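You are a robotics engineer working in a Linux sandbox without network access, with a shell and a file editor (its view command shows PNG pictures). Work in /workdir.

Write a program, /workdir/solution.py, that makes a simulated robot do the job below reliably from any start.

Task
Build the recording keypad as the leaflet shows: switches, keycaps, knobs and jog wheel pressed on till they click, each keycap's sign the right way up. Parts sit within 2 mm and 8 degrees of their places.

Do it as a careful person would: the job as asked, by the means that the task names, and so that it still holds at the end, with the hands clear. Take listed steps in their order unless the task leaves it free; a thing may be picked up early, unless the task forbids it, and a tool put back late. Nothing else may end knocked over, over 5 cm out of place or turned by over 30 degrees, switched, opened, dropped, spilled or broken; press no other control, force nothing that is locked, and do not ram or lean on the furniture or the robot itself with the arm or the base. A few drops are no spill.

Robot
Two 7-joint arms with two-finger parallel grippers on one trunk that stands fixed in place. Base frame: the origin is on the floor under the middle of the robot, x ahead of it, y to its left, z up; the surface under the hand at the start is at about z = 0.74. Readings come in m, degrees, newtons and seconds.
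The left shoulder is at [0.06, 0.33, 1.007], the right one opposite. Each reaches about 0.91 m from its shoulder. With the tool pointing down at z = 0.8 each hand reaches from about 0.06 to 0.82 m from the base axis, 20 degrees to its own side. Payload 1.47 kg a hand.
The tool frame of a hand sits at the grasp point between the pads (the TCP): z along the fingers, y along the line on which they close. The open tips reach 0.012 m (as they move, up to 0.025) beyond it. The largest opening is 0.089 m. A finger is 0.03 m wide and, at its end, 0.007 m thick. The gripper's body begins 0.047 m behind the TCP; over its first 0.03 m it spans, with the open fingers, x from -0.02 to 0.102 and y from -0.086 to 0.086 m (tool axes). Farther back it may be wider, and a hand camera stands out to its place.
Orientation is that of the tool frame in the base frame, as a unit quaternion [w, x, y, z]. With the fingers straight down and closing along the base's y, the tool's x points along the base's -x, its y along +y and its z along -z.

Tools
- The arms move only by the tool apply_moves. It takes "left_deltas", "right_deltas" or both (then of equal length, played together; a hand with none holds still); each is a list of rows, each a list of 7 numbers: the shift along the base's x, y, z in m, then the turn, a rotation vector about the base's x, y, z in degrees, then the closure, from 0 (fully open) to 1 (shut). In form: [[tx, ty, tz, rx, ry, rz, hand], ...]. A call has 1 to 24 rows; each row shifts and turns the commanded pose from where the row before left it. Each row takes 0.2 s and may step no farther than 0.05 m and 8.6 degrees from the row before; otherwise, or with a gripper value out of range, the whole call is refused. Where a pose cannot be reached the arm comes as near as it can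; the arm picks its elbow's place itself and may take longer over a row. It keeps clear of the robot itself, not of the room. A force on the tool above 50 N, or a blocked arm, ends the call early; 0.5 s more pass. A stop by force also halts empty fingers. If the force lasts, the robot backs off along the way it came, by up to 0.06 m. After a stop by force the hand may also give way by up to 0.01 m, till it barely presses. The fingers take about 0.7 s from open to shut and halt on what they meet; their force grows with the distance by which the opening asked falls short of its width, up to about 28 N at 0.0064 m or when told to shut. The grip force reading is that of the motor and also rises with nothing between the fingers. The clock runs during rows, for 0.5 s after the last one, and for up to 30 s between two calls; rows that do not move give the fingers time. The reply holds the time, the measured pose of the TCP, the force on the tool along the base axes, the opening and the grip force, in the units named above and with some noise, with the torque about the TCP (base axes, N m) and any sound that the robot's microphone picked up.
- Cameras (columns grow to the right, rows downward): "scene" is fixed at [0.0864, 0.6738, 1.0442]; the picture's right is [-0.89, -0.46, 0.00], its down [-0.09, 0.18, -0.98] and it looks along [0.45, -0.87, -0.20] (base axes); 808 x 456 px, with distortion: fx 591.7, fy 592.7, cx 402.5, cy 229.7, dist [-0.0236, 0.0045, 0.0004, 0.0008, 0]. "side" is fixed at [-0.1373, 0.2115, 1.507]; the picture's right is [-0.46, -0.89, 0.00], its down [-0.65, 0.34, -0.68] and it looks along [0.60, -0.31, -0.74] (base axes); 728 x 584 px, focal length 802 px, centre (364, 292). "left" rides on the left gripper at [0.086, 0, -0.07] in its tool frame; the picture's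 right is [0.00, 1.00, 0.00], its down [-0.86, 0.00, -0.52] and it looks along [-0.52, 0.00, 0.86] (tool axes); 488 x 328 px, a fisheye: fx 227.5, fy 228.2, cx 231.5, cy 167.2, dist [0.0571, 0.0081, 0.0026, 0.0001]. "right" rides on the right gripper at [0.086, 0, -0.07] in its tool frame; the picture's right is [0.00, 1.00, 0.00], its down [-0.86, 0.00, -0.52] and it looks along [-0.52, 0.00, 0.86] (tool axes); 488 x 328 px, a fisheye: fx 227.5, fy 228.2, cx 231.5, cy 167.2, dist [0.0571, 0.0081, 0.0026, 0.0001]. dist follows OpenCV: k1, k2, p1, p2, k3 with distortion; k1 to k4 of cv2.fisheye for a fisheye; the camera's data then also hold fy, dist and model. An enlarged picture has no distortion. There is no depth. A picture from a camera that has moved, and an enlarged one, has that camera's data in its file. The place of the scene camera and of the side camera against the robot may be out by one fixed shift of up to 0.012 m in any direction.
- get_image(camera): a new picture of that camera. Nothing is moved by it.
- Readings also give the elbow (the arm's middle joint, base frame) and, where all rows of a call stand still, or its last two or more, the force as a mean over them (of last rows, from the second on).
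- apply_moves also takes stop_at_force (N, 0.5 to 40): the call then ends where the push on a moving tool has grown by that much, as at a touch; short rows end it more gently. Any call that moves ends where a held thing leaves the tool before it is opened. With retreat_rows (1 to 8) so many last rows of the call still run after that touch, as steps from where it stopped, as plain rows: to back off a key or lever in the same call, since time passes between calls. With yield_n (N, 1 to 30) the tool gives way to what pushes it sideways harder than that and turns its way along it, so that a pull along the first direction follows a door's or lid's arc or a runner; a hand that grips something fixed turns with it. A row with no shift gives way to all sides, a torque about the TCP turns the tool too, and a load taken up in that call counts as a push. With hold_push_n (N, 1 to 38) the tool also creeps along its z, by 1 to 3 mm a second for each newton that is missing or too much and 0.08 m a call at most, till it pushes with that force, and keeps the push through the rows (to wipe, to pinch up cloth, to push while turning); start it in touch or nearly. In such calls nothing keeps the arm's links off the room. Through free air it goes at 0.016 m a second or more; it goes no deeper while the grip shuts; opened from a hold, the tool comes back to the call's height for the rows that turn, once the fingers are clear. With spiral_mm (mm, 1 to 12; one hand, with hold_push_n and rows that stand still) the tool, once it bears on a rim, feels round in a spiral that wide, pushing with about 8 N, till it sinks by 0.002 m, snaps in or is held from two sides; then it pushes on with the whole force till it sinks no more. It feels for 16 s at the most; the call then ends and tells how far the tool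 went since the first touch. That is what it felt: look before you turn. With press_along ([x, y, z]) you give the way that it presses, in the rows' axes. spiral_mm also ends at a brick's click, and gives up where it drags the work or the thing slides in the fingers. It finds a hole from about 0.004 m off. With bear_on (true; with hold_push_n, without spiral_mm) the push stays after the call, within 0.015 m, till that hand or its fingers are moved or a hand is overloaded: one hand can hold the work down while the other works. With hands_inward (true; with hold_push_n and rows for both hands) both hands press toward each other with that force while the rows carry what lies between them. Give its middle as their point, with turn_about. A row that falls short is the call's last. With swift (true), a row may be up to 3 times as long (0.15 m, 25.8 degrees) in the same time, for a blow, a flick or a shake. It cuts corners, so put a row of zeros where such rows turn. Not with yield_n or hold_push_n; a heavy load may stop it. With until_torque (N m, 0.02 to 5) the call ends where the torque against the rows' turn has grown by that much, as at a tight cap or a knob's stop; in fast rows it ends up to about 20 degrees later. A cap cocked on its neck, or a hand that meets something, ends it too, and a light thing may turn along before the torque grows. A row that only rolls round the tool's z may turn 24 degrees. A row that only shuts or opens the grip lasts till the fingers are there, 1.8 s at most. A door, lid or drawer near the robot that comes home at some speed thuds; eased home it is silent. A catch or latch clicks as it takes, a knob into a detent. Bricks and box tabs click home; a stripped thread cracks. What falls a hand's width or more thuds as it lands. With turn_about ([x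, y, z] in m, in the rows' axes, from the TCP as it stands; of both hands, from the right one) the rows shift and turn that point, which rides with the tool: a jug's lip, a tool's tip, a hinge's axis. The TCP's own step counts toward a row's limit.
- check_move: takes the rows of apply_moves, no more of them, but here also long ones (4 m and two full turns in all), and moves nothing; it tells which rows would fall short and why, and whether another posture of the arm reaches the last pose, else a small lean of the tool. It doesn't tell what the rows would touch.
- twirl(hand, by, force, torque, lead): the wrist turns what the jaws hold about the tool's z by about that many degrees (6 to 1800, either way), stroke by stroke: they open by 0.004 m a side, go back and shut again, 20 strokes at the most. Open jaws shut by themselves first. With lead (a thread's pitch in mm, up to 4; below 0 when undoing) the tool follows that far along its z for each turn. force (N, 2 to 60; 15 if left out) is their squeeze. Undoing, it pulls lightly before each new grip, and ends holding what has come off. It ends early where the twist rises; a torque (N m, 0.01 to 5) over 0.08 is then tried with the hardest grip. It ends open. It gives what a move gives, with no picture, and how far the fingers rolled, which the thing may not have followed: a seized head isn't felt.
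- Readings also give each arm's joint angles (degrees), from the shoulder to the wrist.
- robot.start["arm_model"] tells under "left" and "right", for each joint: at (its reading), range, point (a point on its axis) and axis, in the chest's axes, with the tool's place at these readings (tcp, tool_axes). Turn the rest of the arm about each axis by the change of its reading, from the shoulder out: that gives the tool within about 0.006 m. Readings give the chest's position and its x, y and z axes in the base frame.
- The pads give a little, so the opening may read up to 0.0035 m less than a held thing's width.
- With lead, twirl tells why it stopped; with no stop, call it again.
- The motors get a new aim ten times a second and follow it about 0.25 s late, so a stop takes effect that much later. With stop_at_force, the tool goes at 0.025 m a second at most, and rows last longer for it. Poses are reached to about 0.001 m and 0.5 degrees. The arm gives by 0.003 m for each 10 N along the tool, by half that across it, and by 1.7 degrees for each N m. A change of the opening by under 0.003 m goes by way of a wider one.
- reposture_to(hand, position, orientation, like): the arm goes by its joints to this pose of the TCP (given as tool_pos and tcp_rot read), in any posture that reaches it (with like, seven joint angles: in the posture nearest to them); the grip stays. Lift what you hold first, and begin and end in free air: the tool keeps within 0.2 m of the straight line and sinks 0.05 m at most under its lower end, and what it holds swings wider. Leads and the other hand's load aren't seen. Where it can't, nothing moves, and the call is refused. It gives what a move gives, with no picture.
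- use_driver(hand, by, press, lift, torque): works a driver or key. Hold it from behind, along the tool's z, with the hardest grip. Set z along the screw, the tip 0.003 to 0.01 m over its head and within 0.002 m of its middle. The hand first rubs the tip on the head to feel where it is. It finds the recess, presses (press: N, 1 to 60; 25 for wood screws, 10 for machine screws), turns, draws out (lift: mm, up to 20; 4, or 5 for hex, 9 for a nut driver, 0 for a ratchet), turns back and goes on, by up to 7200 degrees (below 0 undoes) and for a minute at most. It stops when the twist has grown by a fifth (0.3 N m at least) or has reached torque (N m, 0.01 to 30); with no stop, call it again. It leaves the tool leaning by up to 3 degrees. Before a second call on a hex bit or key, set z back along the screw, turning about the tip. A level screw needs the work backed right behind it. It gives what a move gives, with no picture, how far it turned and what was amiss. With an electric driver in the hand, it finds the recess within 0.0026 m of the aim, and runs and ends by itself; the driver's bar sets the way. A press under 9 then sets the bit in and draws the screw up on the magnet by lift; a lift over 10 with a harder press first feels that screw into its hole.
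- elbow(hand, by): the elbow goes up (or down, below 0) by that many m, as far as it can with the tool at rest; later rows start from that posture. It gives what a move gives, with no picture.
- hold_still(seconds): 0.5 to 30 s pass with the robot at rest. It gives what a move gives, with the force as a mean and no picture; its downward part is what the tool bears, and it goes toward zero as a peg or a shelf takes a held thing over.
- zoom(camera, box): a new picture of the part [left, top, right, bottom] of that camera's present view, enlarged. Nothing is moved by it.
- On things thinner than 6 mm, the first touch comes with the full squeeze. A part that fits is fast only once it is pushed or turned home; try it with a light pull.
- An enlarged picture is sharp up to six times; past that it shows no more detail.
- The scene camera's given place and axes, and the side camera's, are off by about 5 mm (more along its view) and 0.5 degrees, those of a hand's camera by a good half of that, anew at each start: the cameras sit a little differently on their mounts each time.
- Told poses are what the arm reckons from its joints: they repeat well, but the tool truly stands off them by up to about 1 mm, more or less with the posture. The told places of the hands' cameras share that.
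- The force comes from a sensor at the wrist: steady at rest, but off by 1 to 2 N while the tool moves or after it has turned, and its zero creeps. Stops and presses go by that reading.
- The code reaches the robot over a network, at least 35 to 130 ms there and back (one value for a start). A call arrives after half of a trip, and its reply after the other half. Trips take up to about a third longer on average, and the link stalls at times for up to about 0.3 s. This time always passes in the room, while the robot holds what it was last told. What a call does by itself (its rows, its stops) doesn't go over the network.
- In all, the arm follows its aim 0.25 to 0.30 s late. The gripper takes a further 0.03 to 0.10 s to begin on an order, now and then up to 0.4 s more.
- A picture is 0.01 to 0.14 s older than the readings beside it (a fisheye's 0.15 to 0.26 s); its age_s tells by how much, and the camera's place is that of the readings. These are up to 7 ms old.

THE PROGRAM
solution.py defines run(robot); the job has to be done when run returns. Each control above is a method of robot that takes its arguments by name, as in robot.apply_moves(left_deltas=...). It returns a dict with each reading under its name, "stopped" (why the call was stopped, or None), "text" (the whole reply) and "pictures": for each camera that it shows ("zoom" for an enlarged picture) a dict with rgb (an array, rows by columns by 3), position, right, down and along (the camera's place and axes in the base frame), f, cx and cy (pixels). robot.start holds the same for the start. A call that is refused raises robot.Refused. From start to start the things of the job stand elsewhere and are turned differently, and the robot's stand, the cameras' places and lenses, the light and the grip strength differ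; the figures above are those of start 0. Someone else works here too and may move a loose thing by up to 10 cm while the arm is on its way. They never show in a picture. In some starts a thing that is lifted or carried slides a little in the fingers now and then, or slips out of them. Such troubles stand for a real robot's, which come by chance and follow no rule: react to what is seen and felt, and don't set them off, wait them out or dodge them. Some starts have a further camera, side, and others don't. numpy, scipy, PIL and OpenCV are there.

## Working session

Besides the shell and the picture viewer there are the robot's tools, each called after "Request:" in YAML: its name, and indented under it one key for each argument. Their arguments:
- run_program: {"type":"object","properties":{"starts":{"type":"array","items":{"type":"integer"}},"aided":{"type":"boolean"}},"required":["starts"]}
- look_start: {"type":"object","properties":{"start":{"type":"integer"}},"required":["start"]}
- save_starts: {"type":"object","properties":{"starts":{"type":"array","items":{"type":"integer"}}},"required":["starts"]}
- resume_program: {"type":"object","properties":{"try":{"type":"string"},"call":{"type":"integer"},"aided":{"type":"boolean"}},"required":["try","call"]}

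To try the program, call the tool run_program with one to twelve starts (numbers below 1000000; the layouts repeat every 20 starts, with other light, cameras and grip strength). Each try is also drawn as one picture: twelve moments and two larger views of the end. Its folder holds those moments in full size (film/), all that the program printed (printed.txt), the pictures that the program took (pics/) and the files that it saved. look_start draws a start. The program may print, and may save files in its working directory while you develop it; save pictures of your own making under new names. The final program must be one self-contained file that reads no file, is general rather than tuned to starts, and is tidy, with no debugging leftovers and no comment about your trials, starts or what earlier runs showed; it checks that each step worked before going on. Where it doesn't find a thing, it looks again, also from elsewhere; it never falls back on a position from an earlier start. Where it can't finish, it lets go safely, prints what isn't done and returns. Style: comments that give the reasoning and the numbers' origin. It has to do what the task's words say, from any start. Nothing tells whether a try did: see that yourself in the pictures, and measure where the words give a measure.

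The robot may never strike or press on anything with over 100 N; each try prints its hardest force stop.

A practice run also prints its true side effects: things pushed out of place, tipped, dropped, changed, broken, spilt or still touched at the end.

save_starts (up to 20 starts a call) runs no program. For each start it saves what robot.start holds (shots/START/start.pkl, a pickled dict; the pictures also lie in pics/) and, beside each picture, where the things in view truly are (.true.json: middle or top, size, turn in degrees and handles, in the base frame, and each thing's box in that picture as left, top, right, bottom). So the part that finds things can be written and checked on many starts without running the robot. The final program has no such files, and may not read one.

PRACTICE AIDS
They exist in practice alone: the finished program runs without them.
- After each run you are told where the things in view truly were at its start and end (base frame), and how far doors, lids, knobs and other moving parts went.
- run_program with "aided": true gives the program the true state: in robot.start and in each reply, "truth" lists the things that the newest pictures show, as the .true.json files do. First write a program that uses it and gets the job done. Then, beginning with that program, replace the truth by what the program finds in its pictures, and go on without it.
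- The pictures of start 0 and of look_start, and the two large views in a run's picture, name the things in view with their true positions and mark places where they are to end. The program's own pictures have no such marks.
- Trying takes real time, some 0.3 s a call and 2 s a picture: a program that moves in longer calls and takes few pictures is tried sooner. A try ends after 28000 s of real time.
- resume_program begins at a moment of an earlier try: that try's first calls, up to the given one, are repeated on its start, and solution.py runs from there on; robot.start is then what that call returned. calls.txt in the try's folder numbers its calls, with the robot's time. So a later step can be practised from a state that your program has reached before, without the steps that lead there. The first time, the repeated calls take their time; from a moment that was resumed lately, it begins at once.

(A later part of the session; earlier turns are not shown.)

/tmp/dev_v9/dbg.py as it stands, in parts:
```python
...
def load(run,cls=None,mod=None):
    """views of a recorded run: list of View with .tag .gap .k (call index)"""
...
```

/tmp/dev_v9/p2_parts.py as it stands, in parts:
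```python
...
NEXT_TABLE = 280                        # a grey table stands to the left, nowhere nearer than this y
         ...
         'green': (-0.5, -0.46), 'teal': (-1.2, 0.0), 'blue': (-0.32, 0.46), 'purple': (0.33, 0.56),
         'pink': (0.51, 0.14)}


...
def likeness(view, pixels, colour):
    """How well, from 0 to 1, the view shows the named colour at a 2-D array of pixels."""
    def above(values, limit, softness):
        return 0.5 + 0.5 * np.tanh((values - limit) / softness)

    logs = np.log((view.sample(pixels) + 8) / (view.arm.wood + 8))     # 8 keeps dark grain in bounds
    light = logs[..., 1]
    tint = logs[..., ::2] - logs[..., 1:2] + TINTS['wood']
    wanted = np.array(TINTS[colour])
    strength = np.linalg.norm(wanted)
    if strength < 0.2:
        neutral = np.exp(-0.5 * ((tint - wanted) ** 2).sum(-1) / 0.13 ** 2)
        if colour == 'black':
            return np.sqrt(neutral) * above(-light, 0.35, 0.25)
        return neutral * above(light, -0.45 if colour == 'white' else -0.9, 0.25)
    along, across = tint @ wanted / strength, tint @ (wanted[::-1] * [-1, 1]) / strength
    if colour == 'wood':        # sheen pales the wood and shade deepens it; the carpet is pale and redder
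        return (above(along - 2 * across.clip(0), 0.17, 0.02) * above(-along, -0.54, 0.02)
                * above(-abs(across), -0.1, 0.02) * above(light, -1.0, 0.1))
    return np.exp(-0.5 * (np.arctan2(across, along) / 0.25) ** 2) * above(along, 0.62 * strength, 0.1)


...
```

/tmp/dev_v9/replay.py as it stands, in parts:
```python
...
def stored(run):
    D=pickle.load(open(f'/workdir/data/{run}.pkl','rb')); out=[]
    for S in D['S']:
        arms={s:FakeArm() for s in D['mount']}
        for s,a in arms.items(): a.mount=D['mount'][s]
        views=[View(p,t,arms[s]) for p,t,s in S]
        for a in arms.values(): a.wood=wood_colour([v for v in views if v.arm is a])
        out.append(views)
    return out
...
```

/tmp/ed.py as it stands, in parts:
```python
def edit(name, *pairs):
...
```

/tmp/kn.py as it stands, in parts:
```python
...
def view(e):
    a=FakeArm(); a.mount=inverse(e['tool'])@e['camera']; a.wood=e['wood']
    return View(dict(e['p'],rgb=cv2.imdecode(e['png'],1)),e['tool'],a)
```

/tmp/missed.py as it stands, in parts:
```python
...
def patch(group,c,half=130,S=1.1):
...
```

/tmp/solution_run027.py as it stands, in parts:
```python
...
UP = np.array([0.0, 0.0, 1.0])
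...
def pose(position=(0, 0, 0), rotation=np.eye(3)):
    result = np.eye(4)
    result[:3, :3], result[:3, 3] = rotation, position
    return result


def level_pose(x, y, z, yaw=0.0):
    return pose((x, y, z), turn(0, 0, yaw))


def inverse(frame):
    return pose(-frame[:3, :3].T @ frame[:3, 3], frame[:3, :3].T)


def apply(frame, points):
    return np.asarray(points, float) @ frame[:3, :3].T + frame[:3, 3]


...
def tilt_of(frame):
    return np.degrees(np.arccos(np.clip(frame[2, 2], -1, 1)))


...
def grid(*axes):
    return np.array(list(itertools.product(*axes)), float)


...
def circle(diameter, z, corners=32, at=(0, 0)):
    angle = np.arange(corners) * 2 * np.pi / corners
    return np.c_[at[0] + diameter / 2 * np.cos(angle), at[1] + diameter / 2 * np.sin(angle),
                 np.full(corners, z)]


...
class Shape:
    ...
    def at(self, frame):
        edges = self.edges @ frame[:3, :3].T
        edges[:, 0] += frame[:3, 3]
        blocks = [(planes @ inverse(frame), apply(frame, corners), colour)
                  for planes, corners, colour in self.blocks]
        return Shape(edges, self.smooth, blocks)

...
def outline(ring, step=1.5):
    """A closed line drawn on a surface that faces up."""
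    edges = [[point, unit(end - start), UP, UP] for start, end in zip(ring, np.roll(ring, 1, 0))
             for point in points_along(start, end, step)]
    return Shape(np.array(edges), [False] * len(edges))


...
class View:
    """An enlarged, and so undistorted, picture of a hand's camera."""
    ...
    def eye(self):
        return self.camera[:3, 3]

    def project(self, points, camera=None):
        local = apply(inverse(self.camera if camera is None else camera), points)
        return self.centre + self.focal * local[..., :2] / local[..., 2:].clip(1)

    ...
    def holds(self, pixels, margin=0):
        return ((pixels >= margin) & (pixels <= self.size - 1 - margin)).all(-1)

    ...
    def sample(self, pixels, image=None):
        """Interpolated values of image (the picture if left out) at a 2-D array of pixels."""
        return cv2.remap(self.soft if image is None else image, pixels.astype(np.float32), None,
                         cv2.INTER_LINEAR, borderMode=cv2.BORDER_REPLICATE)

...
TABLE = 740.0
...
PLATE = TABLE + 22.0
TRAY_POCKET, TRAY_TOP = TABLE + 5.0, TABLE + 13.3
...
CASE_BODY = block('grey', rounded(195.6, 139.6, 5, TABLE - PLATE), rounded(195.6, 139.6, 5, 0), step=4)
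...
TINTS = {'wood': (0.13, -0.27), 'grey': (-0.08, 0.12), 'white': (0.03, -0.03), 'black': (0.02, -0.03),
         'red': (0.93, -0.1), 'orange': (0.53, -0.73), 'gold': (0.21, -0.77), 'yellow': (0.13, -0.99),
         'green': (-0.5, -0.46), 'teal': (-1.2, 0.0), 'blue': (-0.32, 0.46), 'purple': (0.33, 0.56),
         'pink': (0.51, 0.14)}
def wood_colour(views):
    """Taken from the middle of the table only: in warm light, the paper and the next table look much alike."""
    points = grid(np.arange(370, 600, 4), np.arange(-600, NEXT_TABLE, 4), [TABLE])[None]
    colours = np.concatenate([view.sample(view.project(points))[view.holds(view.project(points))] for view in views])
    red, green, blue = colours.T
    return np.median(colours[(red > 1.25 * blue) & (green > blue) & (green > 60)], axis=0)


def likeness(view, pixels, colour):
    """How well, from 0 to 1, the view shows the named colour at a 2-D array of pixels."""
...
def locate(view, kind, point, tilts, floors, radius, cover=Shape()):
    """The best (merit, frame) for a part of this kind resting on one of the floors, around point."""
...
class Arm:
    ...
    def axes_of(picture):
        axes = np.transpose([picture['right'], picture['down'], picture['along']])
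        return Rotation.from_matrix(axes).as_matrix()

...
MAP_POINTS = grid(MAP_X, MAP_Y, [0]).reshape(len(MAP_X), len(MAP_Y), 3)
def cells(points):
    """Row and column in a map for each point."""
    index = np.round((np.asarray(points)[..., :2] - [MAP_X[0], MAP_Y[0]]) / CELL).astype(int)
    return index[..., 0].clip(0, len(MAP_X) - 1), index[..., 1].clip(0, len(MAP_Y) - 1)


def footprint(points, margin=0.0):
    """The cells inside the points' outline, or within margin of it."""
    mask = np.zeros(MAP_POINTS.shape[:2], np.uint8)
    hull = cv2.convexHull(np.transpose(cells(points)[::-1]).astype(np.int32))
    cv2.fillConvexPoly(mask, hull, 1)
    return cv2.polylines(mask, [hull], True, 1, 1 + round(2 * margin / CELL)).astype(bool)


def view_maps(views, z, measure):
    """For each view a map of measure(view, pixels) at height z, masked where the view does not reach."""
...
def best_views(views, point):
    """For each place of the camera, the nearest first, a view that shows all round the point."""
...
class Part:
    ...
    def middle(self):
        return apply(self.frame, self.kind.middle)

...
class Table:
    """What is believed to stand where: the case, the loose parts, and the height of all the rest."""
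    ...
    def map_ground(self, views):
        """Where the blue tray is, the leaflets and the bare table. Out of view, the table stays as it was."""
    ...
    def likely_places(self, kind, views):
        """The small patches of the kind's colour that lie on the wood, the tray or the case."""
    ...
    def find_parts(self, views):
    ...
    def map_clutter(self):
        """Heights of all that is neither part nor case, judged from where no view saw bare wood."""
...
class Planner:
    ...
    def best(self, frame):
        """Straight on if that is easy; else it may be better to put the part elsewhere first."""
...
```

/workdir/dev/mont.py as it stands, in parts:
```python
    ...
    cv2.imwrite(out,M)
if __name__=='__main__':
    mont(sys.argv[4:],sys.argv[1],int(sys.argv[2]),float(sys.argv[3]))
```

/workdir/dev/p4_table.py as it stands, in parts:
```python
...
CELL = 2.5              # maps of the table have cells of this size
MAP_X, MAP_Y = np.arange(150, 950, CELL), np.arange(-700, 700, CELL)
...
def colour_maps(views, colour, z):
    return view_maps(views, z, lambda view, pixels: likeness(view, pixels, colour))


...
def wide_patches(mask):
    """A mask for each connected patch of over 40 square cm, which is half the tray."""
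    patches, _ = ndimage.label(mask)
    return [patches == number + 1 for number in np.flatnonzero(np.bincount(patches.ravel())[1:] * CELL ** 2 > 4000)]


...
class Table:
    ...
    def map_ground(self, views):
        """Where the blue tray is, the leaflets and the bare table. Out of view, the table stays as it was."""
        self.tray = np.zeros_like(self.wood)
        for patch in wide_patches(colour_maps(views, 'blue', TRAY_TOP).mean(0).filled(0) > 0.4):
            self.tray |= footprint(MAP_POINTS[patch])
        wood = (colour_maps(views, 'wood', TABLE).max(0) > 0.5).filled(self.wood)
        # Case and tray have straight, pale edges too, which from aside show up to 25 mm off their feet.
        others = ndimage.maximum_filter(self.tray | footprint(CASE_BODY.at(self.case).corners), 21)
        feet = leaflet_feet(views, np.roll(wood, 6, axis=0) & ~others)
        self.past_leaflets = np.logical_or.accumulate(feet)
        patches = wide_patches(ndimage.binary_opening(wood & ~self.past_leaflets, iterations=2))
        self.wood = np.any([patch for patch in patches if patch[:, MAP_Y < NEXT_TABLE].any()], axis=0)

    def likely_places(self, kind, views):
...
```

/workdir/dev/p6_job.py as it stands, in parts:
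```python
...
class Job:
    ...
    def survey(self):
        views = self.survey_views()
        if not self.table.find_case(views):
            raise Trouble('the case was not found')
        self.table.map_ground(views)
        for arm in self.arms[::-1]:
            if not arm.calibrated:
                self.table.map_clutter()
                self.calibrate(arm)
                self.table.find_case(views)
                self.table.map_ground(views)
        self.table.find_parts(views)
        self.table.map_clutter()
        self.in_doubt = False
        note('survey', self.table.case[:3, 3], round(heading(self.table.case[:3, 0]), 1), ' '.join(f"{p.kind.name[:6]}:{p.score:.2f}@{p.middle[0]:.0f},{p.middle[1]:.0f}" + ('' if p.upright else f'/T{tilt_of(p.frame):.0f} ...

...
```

View /workdir/view/v.png

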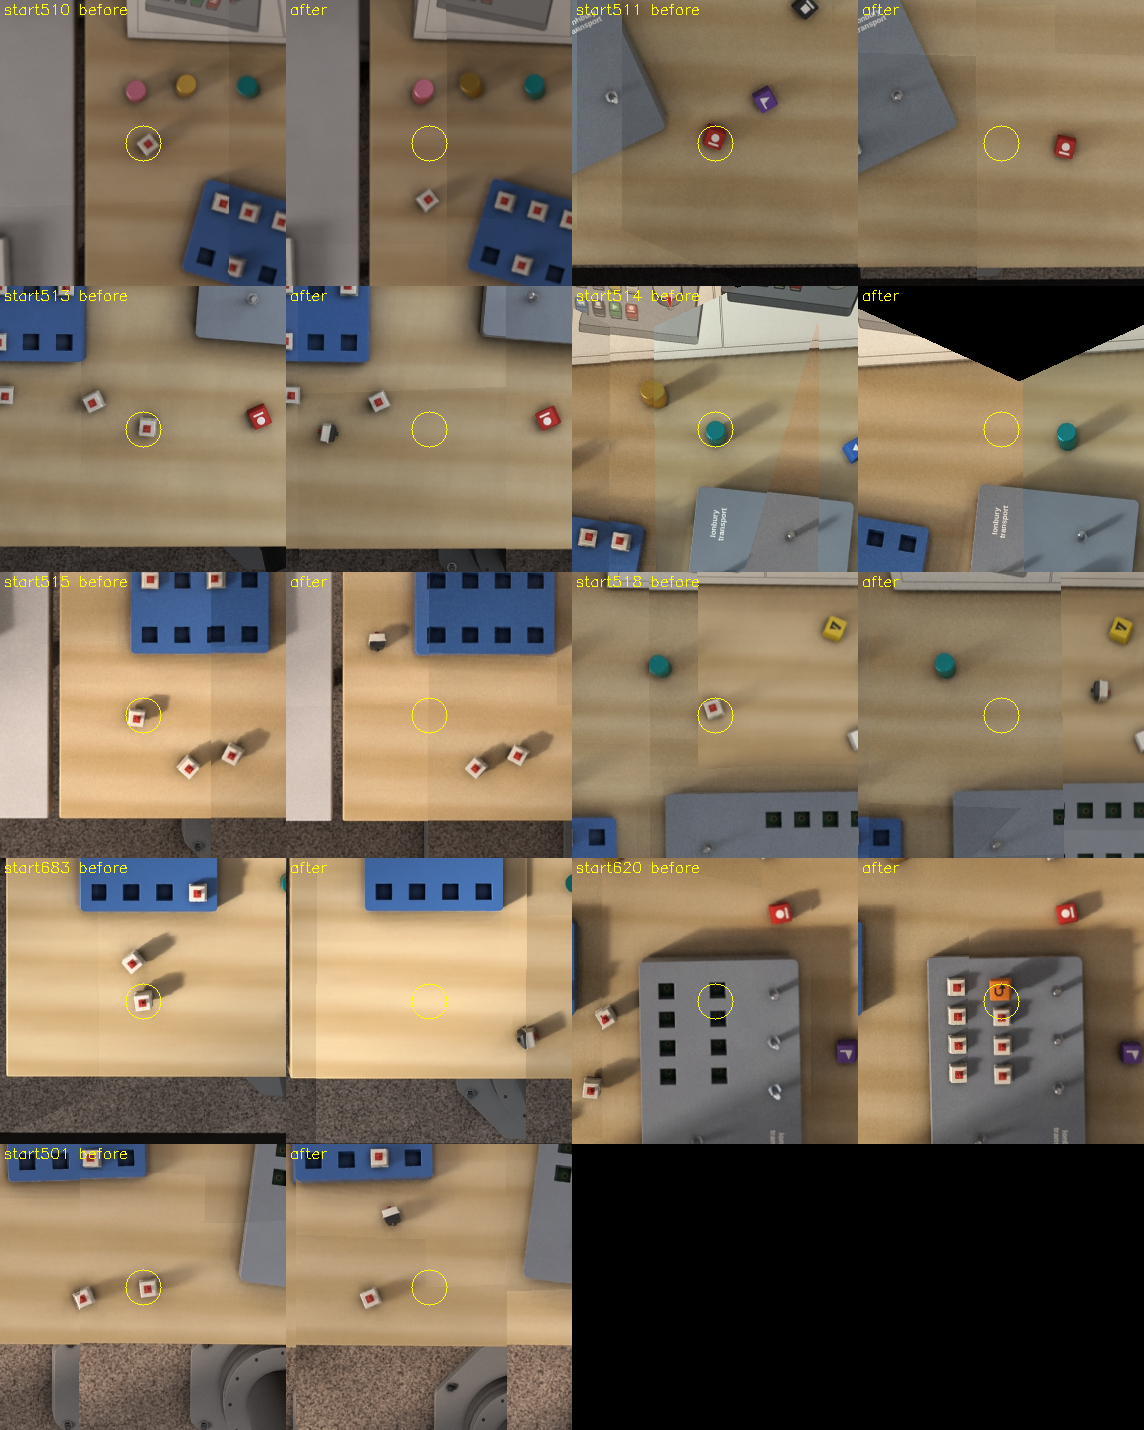

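```bash
cd /workdir; cat > /tmp/fromfinal.py <<'E'
"""Views of the surveys of a final-build run (told camera poses)"""
import sys,json,glob; sys.path.insert(0,'/workdir/dev')
from p5_plan import *
class A:
    def __init__(s,side): s.side=side; s.mount=np.eye(4); s.wood=None
def surveys_of(run):
    fs=sorted(glob.glob(f'/workdir/runs/{run}/pics/*_zoom.json'),key=lambda f:int(f.split('/')[-1].split('_')[0]))
    p=[(f,json.load(open(f))) for f in fs]; high=[d['position'][2]>1.1 for _,d in p]; i=0
    while i<len(p):
        if len(high[i:i+12])==12 and all(high[i:i+12]):
            arms=[A('right'),A('left')]; views=[]
            for k,(f,d) in enumerate(p[i:i+12]):
                d=dict(d,rgb=cv2.imread(f[:-4]+'png')[...,::-1].copy())
                views.append(View(d,pose(np.multiply(d['position'],1e3),Arm.axes_of(d)),arms[k//6]))
            for a in arms: a.wood=wood_colour([v for v in views if v.arm is a])
            yield views; i+=12
        else: i+=1
def tint_at(view,point):
    px=view.project(grid(np.arange(-7,8,2)+point[0],np.arange(-7,8,2)+point[1],[point[2]]))[None]
    s=view.sample(px); logs=np.log((s+8)/(view.arm.wood+8)); t=logs[...,::2]-logs[...,1:2]+TINTS['wood']
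    return np.median(s[0],0).round(),np.median(t[0],0).round(2),np.median(logs[0,:,1]).round(2),px
E
cat > /tmp/t620.py <<'E'
import sys; sys.path.insert(0,'/tmp')
from fromfinal import *
tiles=[]
for views in surveys_of('028_start620'):
    T=Table(); T.case=level_pose(326,-34,PLATE,-179); T.map_ground(views)
    kind=[s.kind for s in T.slots if s.kind.colour=='purple'][0]; P=np.array([337,-149,751.])
    print('wood',[v.arm.wood.round() for v in views[::6]])
    for v in best_views(views,P):
        rgb,t,l,px=tint_at(v,P); print('  ',v.arm.side,v.eye.round(),rgb,t,l,'like',likeness(v,px,'purple').mean().round(2), 'locate',round(float(locate(v,kind,P,(0,),[TABLE],8)[0]),2))
        c=v.project(P).astype(int); tiles.append(cv2.resize(cv2.getRectSubPix(v.rgb,(120,120),tuple(map(float,c))),(240,240))[...,::-1])
    pl=T.likely_places(kind,views); print(' places',[p.round() for p in pl], 'wood round',(T.wood|T.tray|footprint(CASE_BODY.at(T.case).corners,3))[cells(circle(kind.width+22,0,32,P))].mean())
while len(tiles)%5: tiles.append(tiles[0]*0)
cv2.imwrite('/workdir/view/v.png',np.vstack([np.hstack(tiles[i:i+5]) for i in range(0,len(tiles),5)]))
E
timeout 300 python3 /tmp/t620.py
```

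```text
wood [array([164., 133.,  91.], dtype=float32), array([165., 135.,  94.], dtype=float32)]
   right [ 498. -190. 1120.] [71. 44. 89.] [0.34 0.63] -1.0 like 0.75 locate 0.73
   right [4.990e+02 1.000e+00 1.119e+03] [74. 52. 90.] [0.27 0.56] -0.86 like 0.63 locate 0.64
 places [array([ 340., -145.,  752.])] wood round 0.59375
wood [array([161., 130.,  90.], dtype=float32), array([175., 144., 101.], dtype=float32)]
   right [ 439.  -59. 1120.] [70. 46. 87.] [0.27 0.49] -0.94 like 0.63 locate 0.64
 places [] wood round 0.3125
wood [array([174., 141.,  97.], dtype=float32), array([181., 148., 104.], dtype=float32)]
   right [ 559. -139. 1120.] [71. 45. 89.] [0.31 0.6 ] -1.04 like 0.66 locate 0.65
   right [ 560.   51. 1120.] [76. 50. 80.] [0.26 0.46] -0.94 like 0.56 locate 0.6
 places [array([ 342., -145.,  752.])] wood round 0.59375
```

View /workdir/view/v.png

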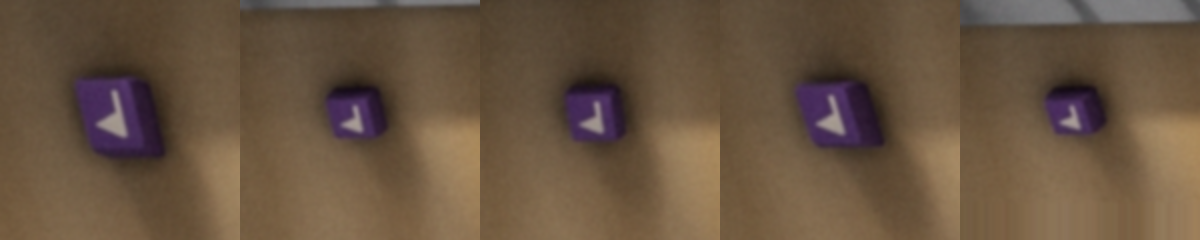

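```bash
cd /workdir; cat > /tmp/t620b.py <<'E'
import sys; sys.path.insert(0,'/tmp')
from fromfinal import *
def mosaic(views,z=TABLE):
    out=np.zeros((*MAP_POINTS.shape[:2],3),np.uint8); best=np.full(out.shape[:2],1e9)
    for v in views:
        px=v.project(MAP_POINTS+z*UP); d=np.linalg.norm(MAP_POINTS[...,:2]-v.eye[:2],axis=2); ok=v.holds(px)&(d<best)&(apply(inverse(v.camera),MAP_POINTS+z*UP)[...,2]>10)
        out[ok]=v.sample(px)[ok]; best[ok]=d[ok]
    return out
def pic(T,views,name):
    m=mosaic(views)[...,::-1].copy(); m[T.wood&~ndimage.binary_erosion(T.wood)]=(0,255,0)
    m[T.past_leaflets&~ndimage.binary_erosion(T.past_leaflets)]=(0,0,255)
    big=T.clutter>40; m[big]=(m[big]*0.6+np.array([255,0,0])*0.4).astype(np.uint8)
    m=m[::-1,::-1].copy(); cv2.putText(m,name,(5,15),0,0.5,(0,255,255),1); return m
if __name__=='__main__':
  ims=[]; T=Table()
  for j,views in enumerate(surveys_of('028_start620')):
    T.case=level_pose(326,-34,PLATE,-179); T.map_ground(views)
    if j==0:
        T.find_parts(views)
        print(j,' '.join(f"{p.kind.name[:6]}:{p.score:.2f}@{p.middle[0]:.0f},{p.middle[1]:.0f}" + ('' if p.upright else f'/T{tilt_of(p.frame):.0f}') for p in T.parts))
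    T.map_clutter(); ims.append(pic(T,views,str(j)))
    for P in [(320,-170,740),(300,-150,740),(340,-125,740),(370,-170,740),(280,-200,740),(450,-40,740)]:
        for v in best_views(views,np.array(P,float))[:2]:
            rgb,t,l,px=tint_at(v,P); w=np.array(TINTS['wood']); s=np.linalg.norm(w)
            if j==0: print(P,v.arm.side,rgb,'along',(t@w/s).round(2),'across',(t@(w[::-1]*[-1,1])/s).round(2),'light',l,likeness(v,px,'wood').mean().round(2))
  cv2.imwrite('/workdir/view/v.png',cv2.resize(np.vstack(ims[:2]),None,fx=2,fy=2))
E
timeout 500 python3 /tmp/t620b.py
```

```text
0 purple:0.69@334,-148 teal k:0.66@504,141 red ke:0.64@461,-89 jog wh:0.63@676,-307 pink k:0.61@550,235 green :0.58@543,-304 black :0.57@461,-396 switch:0.56@260,136 white :0.55@522,-77 switch:0.55@437,146 switch:0.55@389,114 switch:0.53@369,71 orange:0.53@429,-323 blue k:0.53@501,-183 switch:0.52@303,84 switch:0.51@534,25 switch:0.50@544,173 yellow:0.50@492,-230 switch:0.49@437,176 gold k:0.44@518,66
(320, -170, 740) right [117.  95.  70.] along 0.24 across 0.03 light -0.31 0.53
(320, -170, 740) right [118.  96.  72.] along 0.21 across 0.03 light -0.3 0.27
(300, -150, 740) right [103.  82.  59.] along 0.26 across 0.03 light -0.44 0.76
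(300, -150, 740) right [106.  86.  63.] along 0.24 across 0.03 light -0.4 0.61
(340, -125, 740) right [85. 67. 46.] along 0.27 across 0.04 light -0.64 0.86
(340, -125, 740) right [87. 69. 50.] along 0.25 across 0.04 light -0.6 0.56
(370, -170, 740) right [163. 133.  94.] along 0.27 across 0.0 light 0.0 1.0
(370, -170, 740) right [164. 134.  94.] along 0.28 across -0.0 light 0.01 1.0
(280, -200, 740) right [118.  93.  66.] along 0.28 across 0.02 light -0.33 0.99
(280, -200, 740) right [117.  93.  65.] along 0.28 across 0.03 light -0.34 0.98
(450, -40, 740) right [164. 132.  89.] along 0.3 across 0.01 light -0.01 0.89
```

View /workdir/view/v.png

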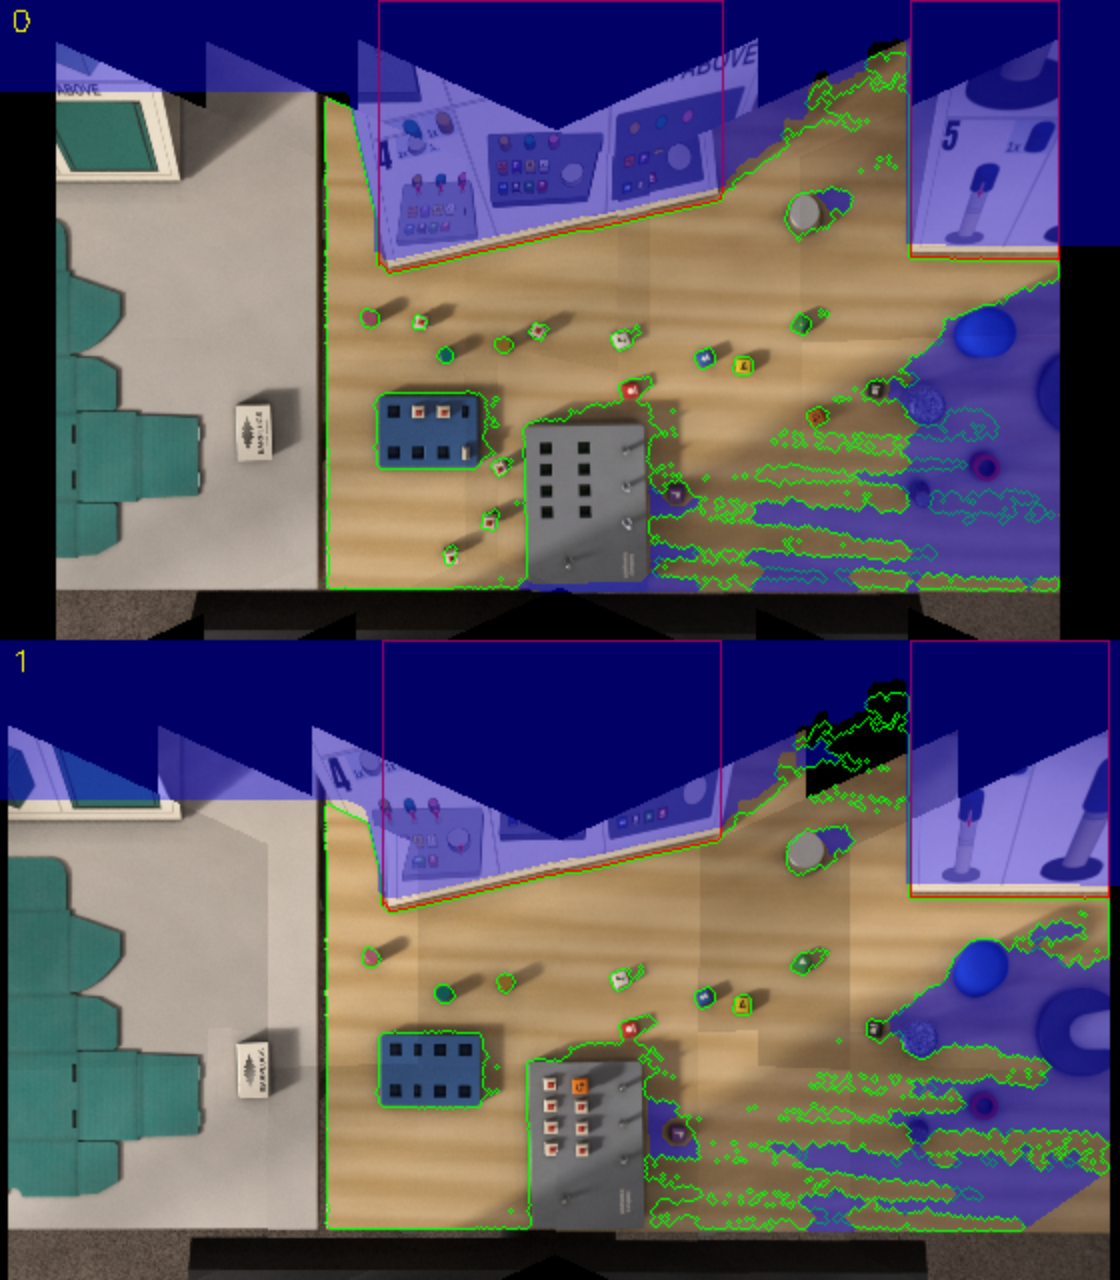

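```bash
cd /workdir; grep -c 'note stay' runs/02[26]_*/notes.txt | grep -v ':0' | tr '\n' ' '; echo; ls data/0*.pkl | wc -l; grep -n 'def stored' -A14 dev/replay.py; cat > /tmp/woodstat.py <<'E'
"""store, for each survey, per-view maps of along/across/light"""
import sys,os,pickle,re; sys.path.insert(0,'/tmp'); sys.path.insert(0,'/workdir/dev')
import fromfinal
from maps2 import *
CASES=dict(zip(range(20),[(326,-34,-179),(515,77,173),(441,71,-3),(578,62,-98),(551,118,-153),(520,58,-66),(409,-34,-95),(327,-88,-177),(462,60,-90),(462,160,-90),(443,80,2),(374,-38,-66),(425,-73,-174),(553,123,175),(494,-23,-6),(587,96,-173),(568,111,5),(404,131,21),(408,1,90),(443,-19,-170)]))
def all_runs():
    old=[os.path.basename(f)[:-4] for f in sorted(glob.glob('/workdir/data/0*_start*.pkl'))]
    new=[os.path.basename(f) for f in sorted(glob.glob('/workdir/runs/02[078]_start*'))]
    return old+new
def surveys_any(run):
    if os.path.exists(f'/workdir/data/{run}.pkl'): yield from stored(run)
    else: yield from fromfinal.surveys_of(run)
def layout(run): return int(run.split('start')[1])%20
def case_any(run):
    x,y,yaw=CASES[layout(run)]; return level_pose(x,y,PLATE,yaw)
if __name__=='__main__':
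  out={}
  for run in all_runs():
    T=Table(); T.case=case_any(run)
    try:
      for j,views in enumerate(surveys_any(run)):
        if len(views)!=12: break
        T.map_ground(views); T.map_clutter()
        out[run,j]=(np.packbits(T.wood),T.clutter.clip(0,255).astype(np.uint8))
        if j==1: break
    except Exception as e: print(run,'skip',repr(e))
  pickle.dump(out,open('/tmp/wood_'+sys.argv[1]+'.pkl','wb')); print(len(out))
E
time timeout 560 python3 /tmp/woodstat.py old
```

```text
runs/022_start228/notes.txt:2 runs/022_start237/notes.txt:2 runs/022_start260/notes.txt:2 
71
30:def stored(run):
31-    D=pickle.load(open(f'/workdir/data/{run}.pkl','rb')); out=[]
32-    for S in D['S']:
33-        arms={s:FakeArm() for s in D['mount']}
34-        for s,a in arms.items(): a.mount=D['mount'][s]
35-        views=[View(p,t,arms[s]) for p,t,s in S]
36-        for a in arms.values(): a.wood=wood_colour([v for v in views if v.arm is a])
37-        out.append(views)
38-    return out
39-import json
40-def pic_view(run,n,arm):
41-    d=json.load(open(f'/workdir/runs/{run}/pics/{n:03d}_zoom.json')); d['rgb']=cv2.imread(f'/workdir/runs/{run}/pics/{n:03d}_zoom.png')[...,::-1].copy()
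42-    cam=pose(np.multiply(d['position'],1e3),Arm.axes_of(d)); v=View(d,cam@inverse(arm.mount),arm); v.k=n; return v
43-def pic_survey(run,ns):
44-    arms=[FakeArm(),FakeArm()]; views=[pic_view(run,n,arms[i//6]) for i,n in enumerate(ns)]Traceback (most recent call last):
  File "/tmp/woodstat.py", line 18, in <module>
    for run in all_runs():
               ~~~~~~~~^^
  File "/tmp/woodstat.py", line 7, in all_runs
    old=[os.path.basename(f)[:-4] for f in sorted(glob.glob('/workdir/data/0*_start*.pkl'))]
                                                  ^^^^
NameError: name 'glob' is not defined. Did you forget to import 'glob'?

real	0m0.674s
user	0m0.770s
sys	0m0.074s
```

```bash
cd /workdir; sed -i 's/^import sys,os,pickle,re;/import sys,os,pickle,re,glob;/' /tmp/woodstat.py; time timeout 560 python3 /tmp/woodstat.py old; cat > /tmp/woodcmp.py <<'E'
"""false and missing clutter against each layout's consensus"""
import sys,pickle,numpy as np; sys.path.insert(0,'/workdir/dev')
from p4_table import *
def load(n): return pickle.load(open(f'/tmp/wood_{n}.pkl','rb'))
lay=lambda k:int(k[0].split('start')[1])%20
old=load('old'); X,Y=MAP_POINTS[...,0],MAP_POINTS[...,1]; zone=(X>260)&(X<620)&(Y>-520)&(Y<380)
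cons={}
for l in range(20):
    M=np.array([c for k,(w,c) in old.items() if lay(k)==l and k[1]==0]); cons[l]=np.median(M,0)
rows=[]
for k in old:
    c0=cons[lay(k)]; free=~ndimage.maximum_filter(c0>25,9)&zone; tall=ndimage.minimum_filter(c0,5)*(Y<-350)*(Y>-560)*(X<620)*(X>260)
    r=[]
    for n in sys.argv[1:]:
        c=DATA[n][k][1] if 'DATA' in globals() else None
        if c is None: DATA={n:load(n) for n in sys.argv[1:]}; c=DATA[n][k][1]
        r+=[((c>60)&free).sum()*CELL**2/100,((tall>40)&(c<40)).sum()*CELL**2/100]
    rows.append((k,r))
for col in (0,len(rows[0][1])-1):
    print('worst by column',col)
    for k,r in sorted(rows,key=lambda x:-x[1][col])[:14]: print(' ',k,np.round(r))
print(len(rows),'mean',np.mean([r for _,r in rows],0).round(1))
E
timeout 200 python3 /tmp/woodcmp.py old
```

```text
171
worst by column 0
  ('028_start620', 0) [215.   0.]
  ('028_start620', 1) [147.   0.]
  ('020_start213', 0) [63.  0.]
  ('026_start442', 1) [43.  2.]
  ('026_start415', 0) [37.  0.]
  ('026_start415', 1) [35.  2.]
  ('026_start442', 0) [30.  0.]
  ('027_start509', 0) [28.  0.]
  ('026_start403', 0) [28.  0.]
  ('026_start427', 0) [21.  0.]
  ('015_start36', 1) [17.  0.]
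  ('026_start403', 1) [15.  0.]
  ('028_start517', 1) [11.  0.]
  ('020_start211', 1) [10.  4.]
worst by column 1
  ('022_start240', 1) [ 0. 12.]
  ('012_start20', 1) [ 0. 10.]
  ('020_start214', 1) [ 0. 10.]
  ('016_start47', 1) [0. 7.]
  ('013_start14', 1) [0. 7.]
  ('017_start107', 1) [0. 7.]
  ('026_start400', 1) [0. 7.]
  ('022_start260', 1) [0. 7.]
  ('022_start226', 1) [0. 6.]
  ('013_start7', 1) [0. 5.]
  ('027_start511', 1) [0. 5.]
  ('017_start100', 1) [0. 5.]
  ('026_start260', 1) [0. 5.]
  ('020_start212', 1) [0. 5.]
171 mean [4.4 1. ]
real	1m50.152s
user	1m36.342s
sys	0m5.286s
```

```bash
cd /workdir; cat > /tmp/shade1.py <<'E'
import sys; sys.path.insert(0,'/tmp')
from woodstat import *
old=pickle.load(open('/tmp/wood_old.pkl','rb')); X,Y=MAP_POINTS[...,0],MAP_POINTS[...,1]; zone=(X>260)&(X<620)&(Y>-520)&(Y<380)
W=np.array(TINTS['wood']); s=np.linalg.norm(W)
def feats(views):
    def f(i):
        def m(view,px):
            logs=np.log((view.sample(px)+8)/(view.arm.wood+8)); t=logs[...,::2]-logs[...,1:2]+W
            return [t@W/s,t@(W[::-1]*[-1,1])/s,logs[...,1]][i]
        return view_maps(views,TABLE,m)
    return [f(i) for i in range(3)]
for run in ['028_start620','020_start213','026_start442','026_start415','027_start509','026_start403','026_start427','028_start517']:
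    l=layout(run); c0=np.median([c for k,(w,c) in old.items() if layout(k[0])==l and k[1]==0],0)
    w0=np.mean([np.unpackbits(w).reshape(X.shape) for k,(w,c) in old.items() if layout(k[0])==l and k[1]==0 and k[0]!=run],0)>0.6
    views=next(surveys_any(run)); wood=np.unpackbits(old[run,0][0]).reshape(X.shape).astype(bool)
    miss=ndimage.binary_erosion(w0,iterations=2)&~wood&zone
    al,ac,li=[f.mean(0).filled(0) for f in feats(views)]
    q=lambda v,m:np.percentile(v[m],[5,50,95]).round(2)
    if miss.sum(): print(run,miss.sum(),'along',q(al,miss),'across',q(ac,miss),'m',q(al-2*ac.clip(0),miss),'light',q(li,miss))
    tall=(ndimage.minimum_filter(c0,5)>40)&(Y<-350)&(Y>-560)&(X<560)&(X>260)
    if tall.sum(): print('      things',tall.sum(),'along',q(al,tall),'across',q(ac,tall),'m',q(al-2*ac.clip(0),tall),'light',q(li,tall))
E
timeout 300 python3 /tmp/shade1.py
```

```text
028_start620 4189 along [0.18 0.21 0.24] across [0.01 0.03 0.04] m [0.12 0.16 0.19] light [-0.55 -0.21 -0.14]
      things 706 along [-0.84 -0.79  0.64] across [-0.29 -0.23  0.91] m [-1.12 -0.8   0.09] light [-1.57 -0.56 -0.27]
020_start213 658 along [0.1  0.16 0.2 ] across [-0.12 -0.11 -0.08] m [0.1  0.16 0.19] light [0.41 0.46 0.46]
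      things 1192 along [-0.01  0.01  1.1 ] across [-0.25 -0.    0.01] m [-0.01  0.01  1.1 ] light [-0.91 -0.72  0.1 ]
026_start442 1120 along [0.06 0.21 0.23] across [0.   0.02 0.04] m [0.05 0.16 0.2 ] light [-0.64 -0.45 -0.1 ]
      things 396 along [-0.09 -0.07  0.51] across [-0.02 -0.    0.69] m [-0.89 -0.07  0.11] light [-1.71 -0.87  0.28]
026_start415 689 along [0.04 0.16 0.2 ] across [-0.03 -0.02  0.02] m [0.04 0.15 0.17] light [-0.53 -0.2  -0.12]
      things 621 along [-0.07 -0.04  0.33] across [-0.03 -0.01  0.45] m [-0.58 -0.05  0.08] light [-1.4  -0.72  0.44]
027_start509 817 along [-0.32  0.18  0.22] across [-0.14  0.01  0.03] m [-0.32  0.16  0.18] light [-0.76 -0.37 -0.06]
      things 1197 along [-0.08 -0.04  1.15] across [-0.28 -0.03 -0.01] m [-0.08 -0.04  1.15] light [-1.09 -0.8  -0.24]
026_start403 1096 along [0.15 0.19 0.24] across [-0.03  0.02  0.04] m [0.11 0.16 0.19] light [-0.48 -0.34 -0.16]
      things 819 along [-0.09 -0.05  0.38] across [-0.04 -0.01  0.42] m [-0.5  -0.06  0.13] light [-1.46 -0.87  0.33]
026_start427 608 along [0.06 0.19 0.22] across [-0.01  0.01  0.03] m [0.06 0.16 0.19] light [-0.62 -0.34 -0.01]
      things 700 along [-0.83 -0.76  0.63] across [-0.31 -0.25  0.89] m [-1.09 -0.77  0.06] light [-1.46 -0.45 -0.14]
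028_start517 356 along [-0.3   0.19  0.28] across [-0.13  0.02  0.09] m [-0.3   0.14  0.17] light [-0.61 -0.5  -0.37]
      things 1339 along [-0.07 -0.03  1.01] across [-0.26 -0.01  0.02] m [-0.07 -0.04  1.01] light [-1.28 -0.87  0.36]
```

```bash
cd /workdir; cp -r dev /tmp/dev_v10; python3 - <<'E'
import sys; sys.path.insert(0,'/tmp')
from ed import edit
edit('p2_parts.py',
("""         'pink': (0.51, 0.14)}
""","""         'pink': (0.51, 0.14), 'shaded wood': (0.1, -0.18)}
"""),
("""    strength = np.linalg.norm(wanted)
    if strength < 0.2:
""","""    if colour == 'shaded wood':         # beside warm sun; it scatters by 0.05, and grey things are 0.2 away
        return (np.linalg.norm(tint - wanted, axis=-1) < 0.08) * (-1.0 < light) * (light < -0.1)
    strength = np.linalg.norm(wanted)
    if strength < 0.2:
"""))
edit('p4_table.py',
("""        patches = wide_patches(ndimage.binary_opening(wood & ~self.past_leaflets, iterations=2))
        self.wood = np.any([patch for patch in patches if patch[:, MAP_Y < NEXT_TABLE].any()], axis=0)
""","""
        def own_table(mask):
            patches = wide_patches(ndimage.binary_opening(mask & ~self.past_leaflets, iterations=2))
            return np.any([patch for patch in patches if patch[:, MAP_Y < NEXT_TABLE].any()], axis=0)

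        # In cool shade the wood has nearly the carpet's colour, so that only counts inside the table's outline.
        shaded = colour_maps(views, 'shaded wood', TABLE).min(0).filled(0) > 0.5
        self.wood = own_table(wood | shaded & footprint(MAP_POINTS[own_table(wood)]))
"""))
E
timeout 560 python3 /tmp/woodstat.py new; timeout 200 python3 /tmp/woodcmp.py old new; python3 - <<'E'
import pickle,numpy as np,sys
sys.path.insert(0,'/workdir/dev')
from p4_table import *
a,b=[pickle.load(open(f'/tmp/wood_{n}.pkl','rb')) for n in ('old','new')]
lay=lambda k:int(k[0].split('start')[1])%20
cons={l:np.median([c for k,(w,c) in a.items() if lay(k)==l and k[1]==0],0) for l in range(20)}
X,Y=MAP_POINTS[...,0],MAP_POINTS[...,1]; zone=(X<800)&(abs(Y)<600)
r=[(((np.minimum(a[k][1],cons[lay(k)]).astype(int)-b[k][1]>30)&zone).sum()*CELL**2/100,k) for k in a]
print('lowered where the consensus is high (cm2):'); [print(' ',round(v),k) for v,k in sorted(r,reverse=True)[:14]]
E
```

```text
171
worst by column 0
  ('028_start620', 0) [215.   0.   0.   0.]
  ('028_start620', 1) [147.   0.   1.   1.]
  ('020_start213', 0) [63.  0. 63.  0.]
  ('026_start442', 1) [43.  2.  2.  2.]
  ('026_start415', 0) [37.  0.  0.  0.]
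  ('026_start415', 1) [35.  2.  8.  2.]
  ('026_start442', 0) [30.  0.  6.  0.]
  ('027_start509', 0) [28.  0.  3.  0.]
  ('026_start403', 0) [28.  0.  0.  0.]
  ('026_start427', 0) [21.  0.  0.  0.]
  ('015_start36', 1) [17.  0. 16.  0.]
  ('026_start403', 1) [15.  0.  1.  0.]
  ('028_start517', 1) [11.  0.  4.  1.]
  ('020_start211', 1) [10.  4.  0.  5.]
worst by column 3
  ('022_start240', 1) [ 0. 12.  0. 12.]
  ('012_start20', 1) [ 0. 10.  0. 11.]
  ('020_start214', 1) [ 0. 10.  0. 10.]
  ('022_start260', 1) [0. 7. 0. 8.]
  ('013_start14', 1) [0. 7. 0. 8.]
  ('016_start47', 1) [0. 7. 0. 7.]
  ('017_start107', 1) [0. 7. 0. 7.]
  ('026_start400', 1) [0. 7. 0. 7.]
  ('026_start260', 1) [0. 5. 0. 7.]
  ('022_start226', 1) [0. 6. 0. 7.]
  ('013_start7', 1) [0. 5. 0. 6.]
  ('027_start511', 1) [0. 5. 0. 6.]
  ('017_start100', 1) [0. 5. 0. 6.]
  ('020_start212', 1) [0. 5. 0. 6.]
171 mean [4.4 1.  0.7 1.2]
lowered where the consensus is high (cm2):
  12 ('028_start620', 1)
  11 ('026_start416', 0)
  11 ('015_start36', 0)
  11 ('016_start41', 0)
  11 ('017_start101', 0)
  10 ('028_start641', 0)
  10 ('028_start516', 0)
  10 ('027_start506', 0)
  9 ('015_start16', 0)
  9 ('020_start221', 0)
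  9 ('028_start620', 0)
  9 ('026_start421', 0)
  9 ('026_start260', 1)
  8 ('027_start501', 0)
```

```bash
cd /workdir; cat > /tmp/shade2.py <<'E'
import sys; sys.path.insert(0,'/tmp')
from woodstat import *
a,b=[pickle.load(open(f'/tmp/wood_{n}.pkl','rb')) for n in ('old','new')]
ims=[]
for arg in sys.argv[1:]:
    run,j=arg.split(':'); j=int(j); views=list(surveys_any(run))[j]; m=mosaic(views)[...,::-1].copy()
    c0,c1=a[run,j][1].astype(int),b[run,j][1].astype(int)
    low=c0-c1>30; m[low]=(m[low]*0.55+np.array([0,0,255])*0.45).astype(np.uint8)
    big=c1>40; m[big&~ndimage.binary_erosion(big)]=(255,255,0)
    m=m[::-1,::-1][20:300,90:].copy(); cv2.putText(m,arg[4:],(5,15),0,0.5,(0,255,255),1); ims.append(m)
cv2.imwrite('/workdir/view/v.png',np.vstack([np.hstack(ims[i:i+3]) for i in range(0,len(ims),3)]))
E
timeout 300 python3 /tmp/shade2.py 028_start620:0 028_start620:1 026_start416:0 015_start36:0 028_start641:0 028_start516:0 027_start506:0 026_start260:1 022_start240:1
```

```text
(no output)
```

View /workdir/view/v.png

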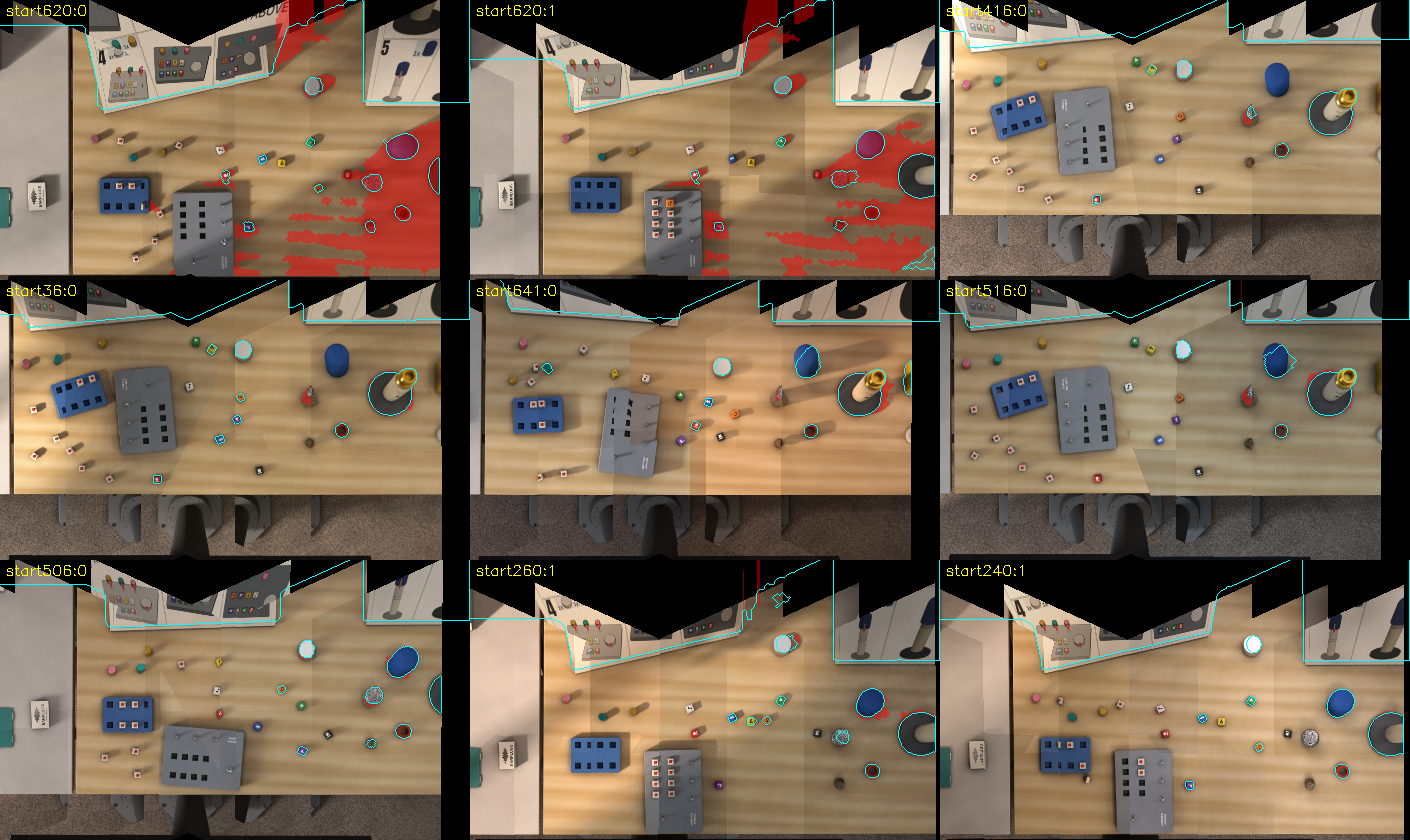

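```bash
cd /workdir; cat > /tmp/shade3.py <<'E'
import sys; sys.path.insert(0,'/tmp')
from woodstat import *
def rough(view,pixels):
    light=np.log(view.soft.sum(-1)+24)
    return view.sample(pixels,cv2.blur(abs(light-cv2.blur(light,(7,7))),(9,9)))
out={}
for run in all_runs():
    for j,views in enumerate(surveys_any(run)):
        if len(views)!=12 or j>1: break
        blue=colour_maps(views,'blue',TRAY_TOP).mean(0).filled(0)>0.4
        P=[(round(p.sum()*CELL**2/100),round(footprint(MAP_POINTS[p]).sum()*CELL**2/100),MAP_POINTS[p].mean(0)[:2].round()) for p in wide_patches(blue)]
        R=view_maps(views,TABLE,rough)
        out[run,j]=(P,(R.min(0).filled(0)*1000).clip(0,255).astype(np.uint8),(R.max(0).filled(0)*1000).clip(0,255).astype(np.uint8))
pickle.dump(out,open('/tmp/rough.pkl','wb'))
tr=[p for P,_,_ in out.values() for p in P if p[2][1]>0]; ot=[(k,p) for k,(P,_,_) in out.items() for p in P if p[2][1]<=0]
print(len(out),'trays',len(tr),'area',np.percentile([p[0] for p in tr],[0,2,50,100]),'hull',np.percentile([p[1] for p in tr],[0,2,50,100]))
print('no or several trays',[(k,P) for k,(P,_,_) in out.items() if sum(p[2][1]>0 for p in P)!=1])
print('others',len(ot),'area',np.percentile([p[0] for _,p in ot],[0,50,100]),'hull',np.percentile([p[1] for _,p in ot],[0,50,100]))
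E
timeout 560 python3 /tmp/shade3.py; python3 - <<'E'
import pickle,numpy as np,sys,cv2
sys.path.insert(0,'/workdir/dev')
from p4_table import *
R=pickle.load(open('/tmp/rough.pkl','rb')); a=pickle.load(open('/tmp/wood_old.pkl','rb'))
q={k:np.percentile(R[k][1][ndimage.binary_erosion(np.unpackbits(a[k][0]).reshape(MAP_POINTS.shape[:2]),iterations=3)],[50,99]) for k in R if k in a}
v=np.array(list(q.values())); print('wood rough median',np.percentile(v[:,0],[0,50,100]),'p99',np.percentile(v[:,1],[0,50,100]))
ks=sorted(q,key=lambda k:q[k][0]); pick=[ks[0],ks[-1],('022_start240',1),('015_start36',0),('027_start510',0),('027_start500',0)]
ims=[]
for k in pick:
    m=cv2.applyColorMap((R[k][1].astype(int)*4).clip(0,255).astype(np.uint8),cv2.COLORMAP_JET)[::-1,::-1][60:280,250:].copy(); cv2.putText(m,f'{k[0][4:]}:{k[1]}',(5,15),0,0.5,(255,255,255),1); ims.append(m)
cv2.imwrite('/workdir/view/v.png',np.vstack([np.hstack(ims[:3]),np.hstack(ims[3:])]))
E
```

```text
171 trays 171 area [ 84.   87.4  95.  108. ] hull [101.  102.4 107.  113. ]
no or several trays []
others 17 area [40. 43. 46.] hull [43. 48. 52.]
wood rough median [2. 3. 7.] p99 [ 6. 10. 36.]
```

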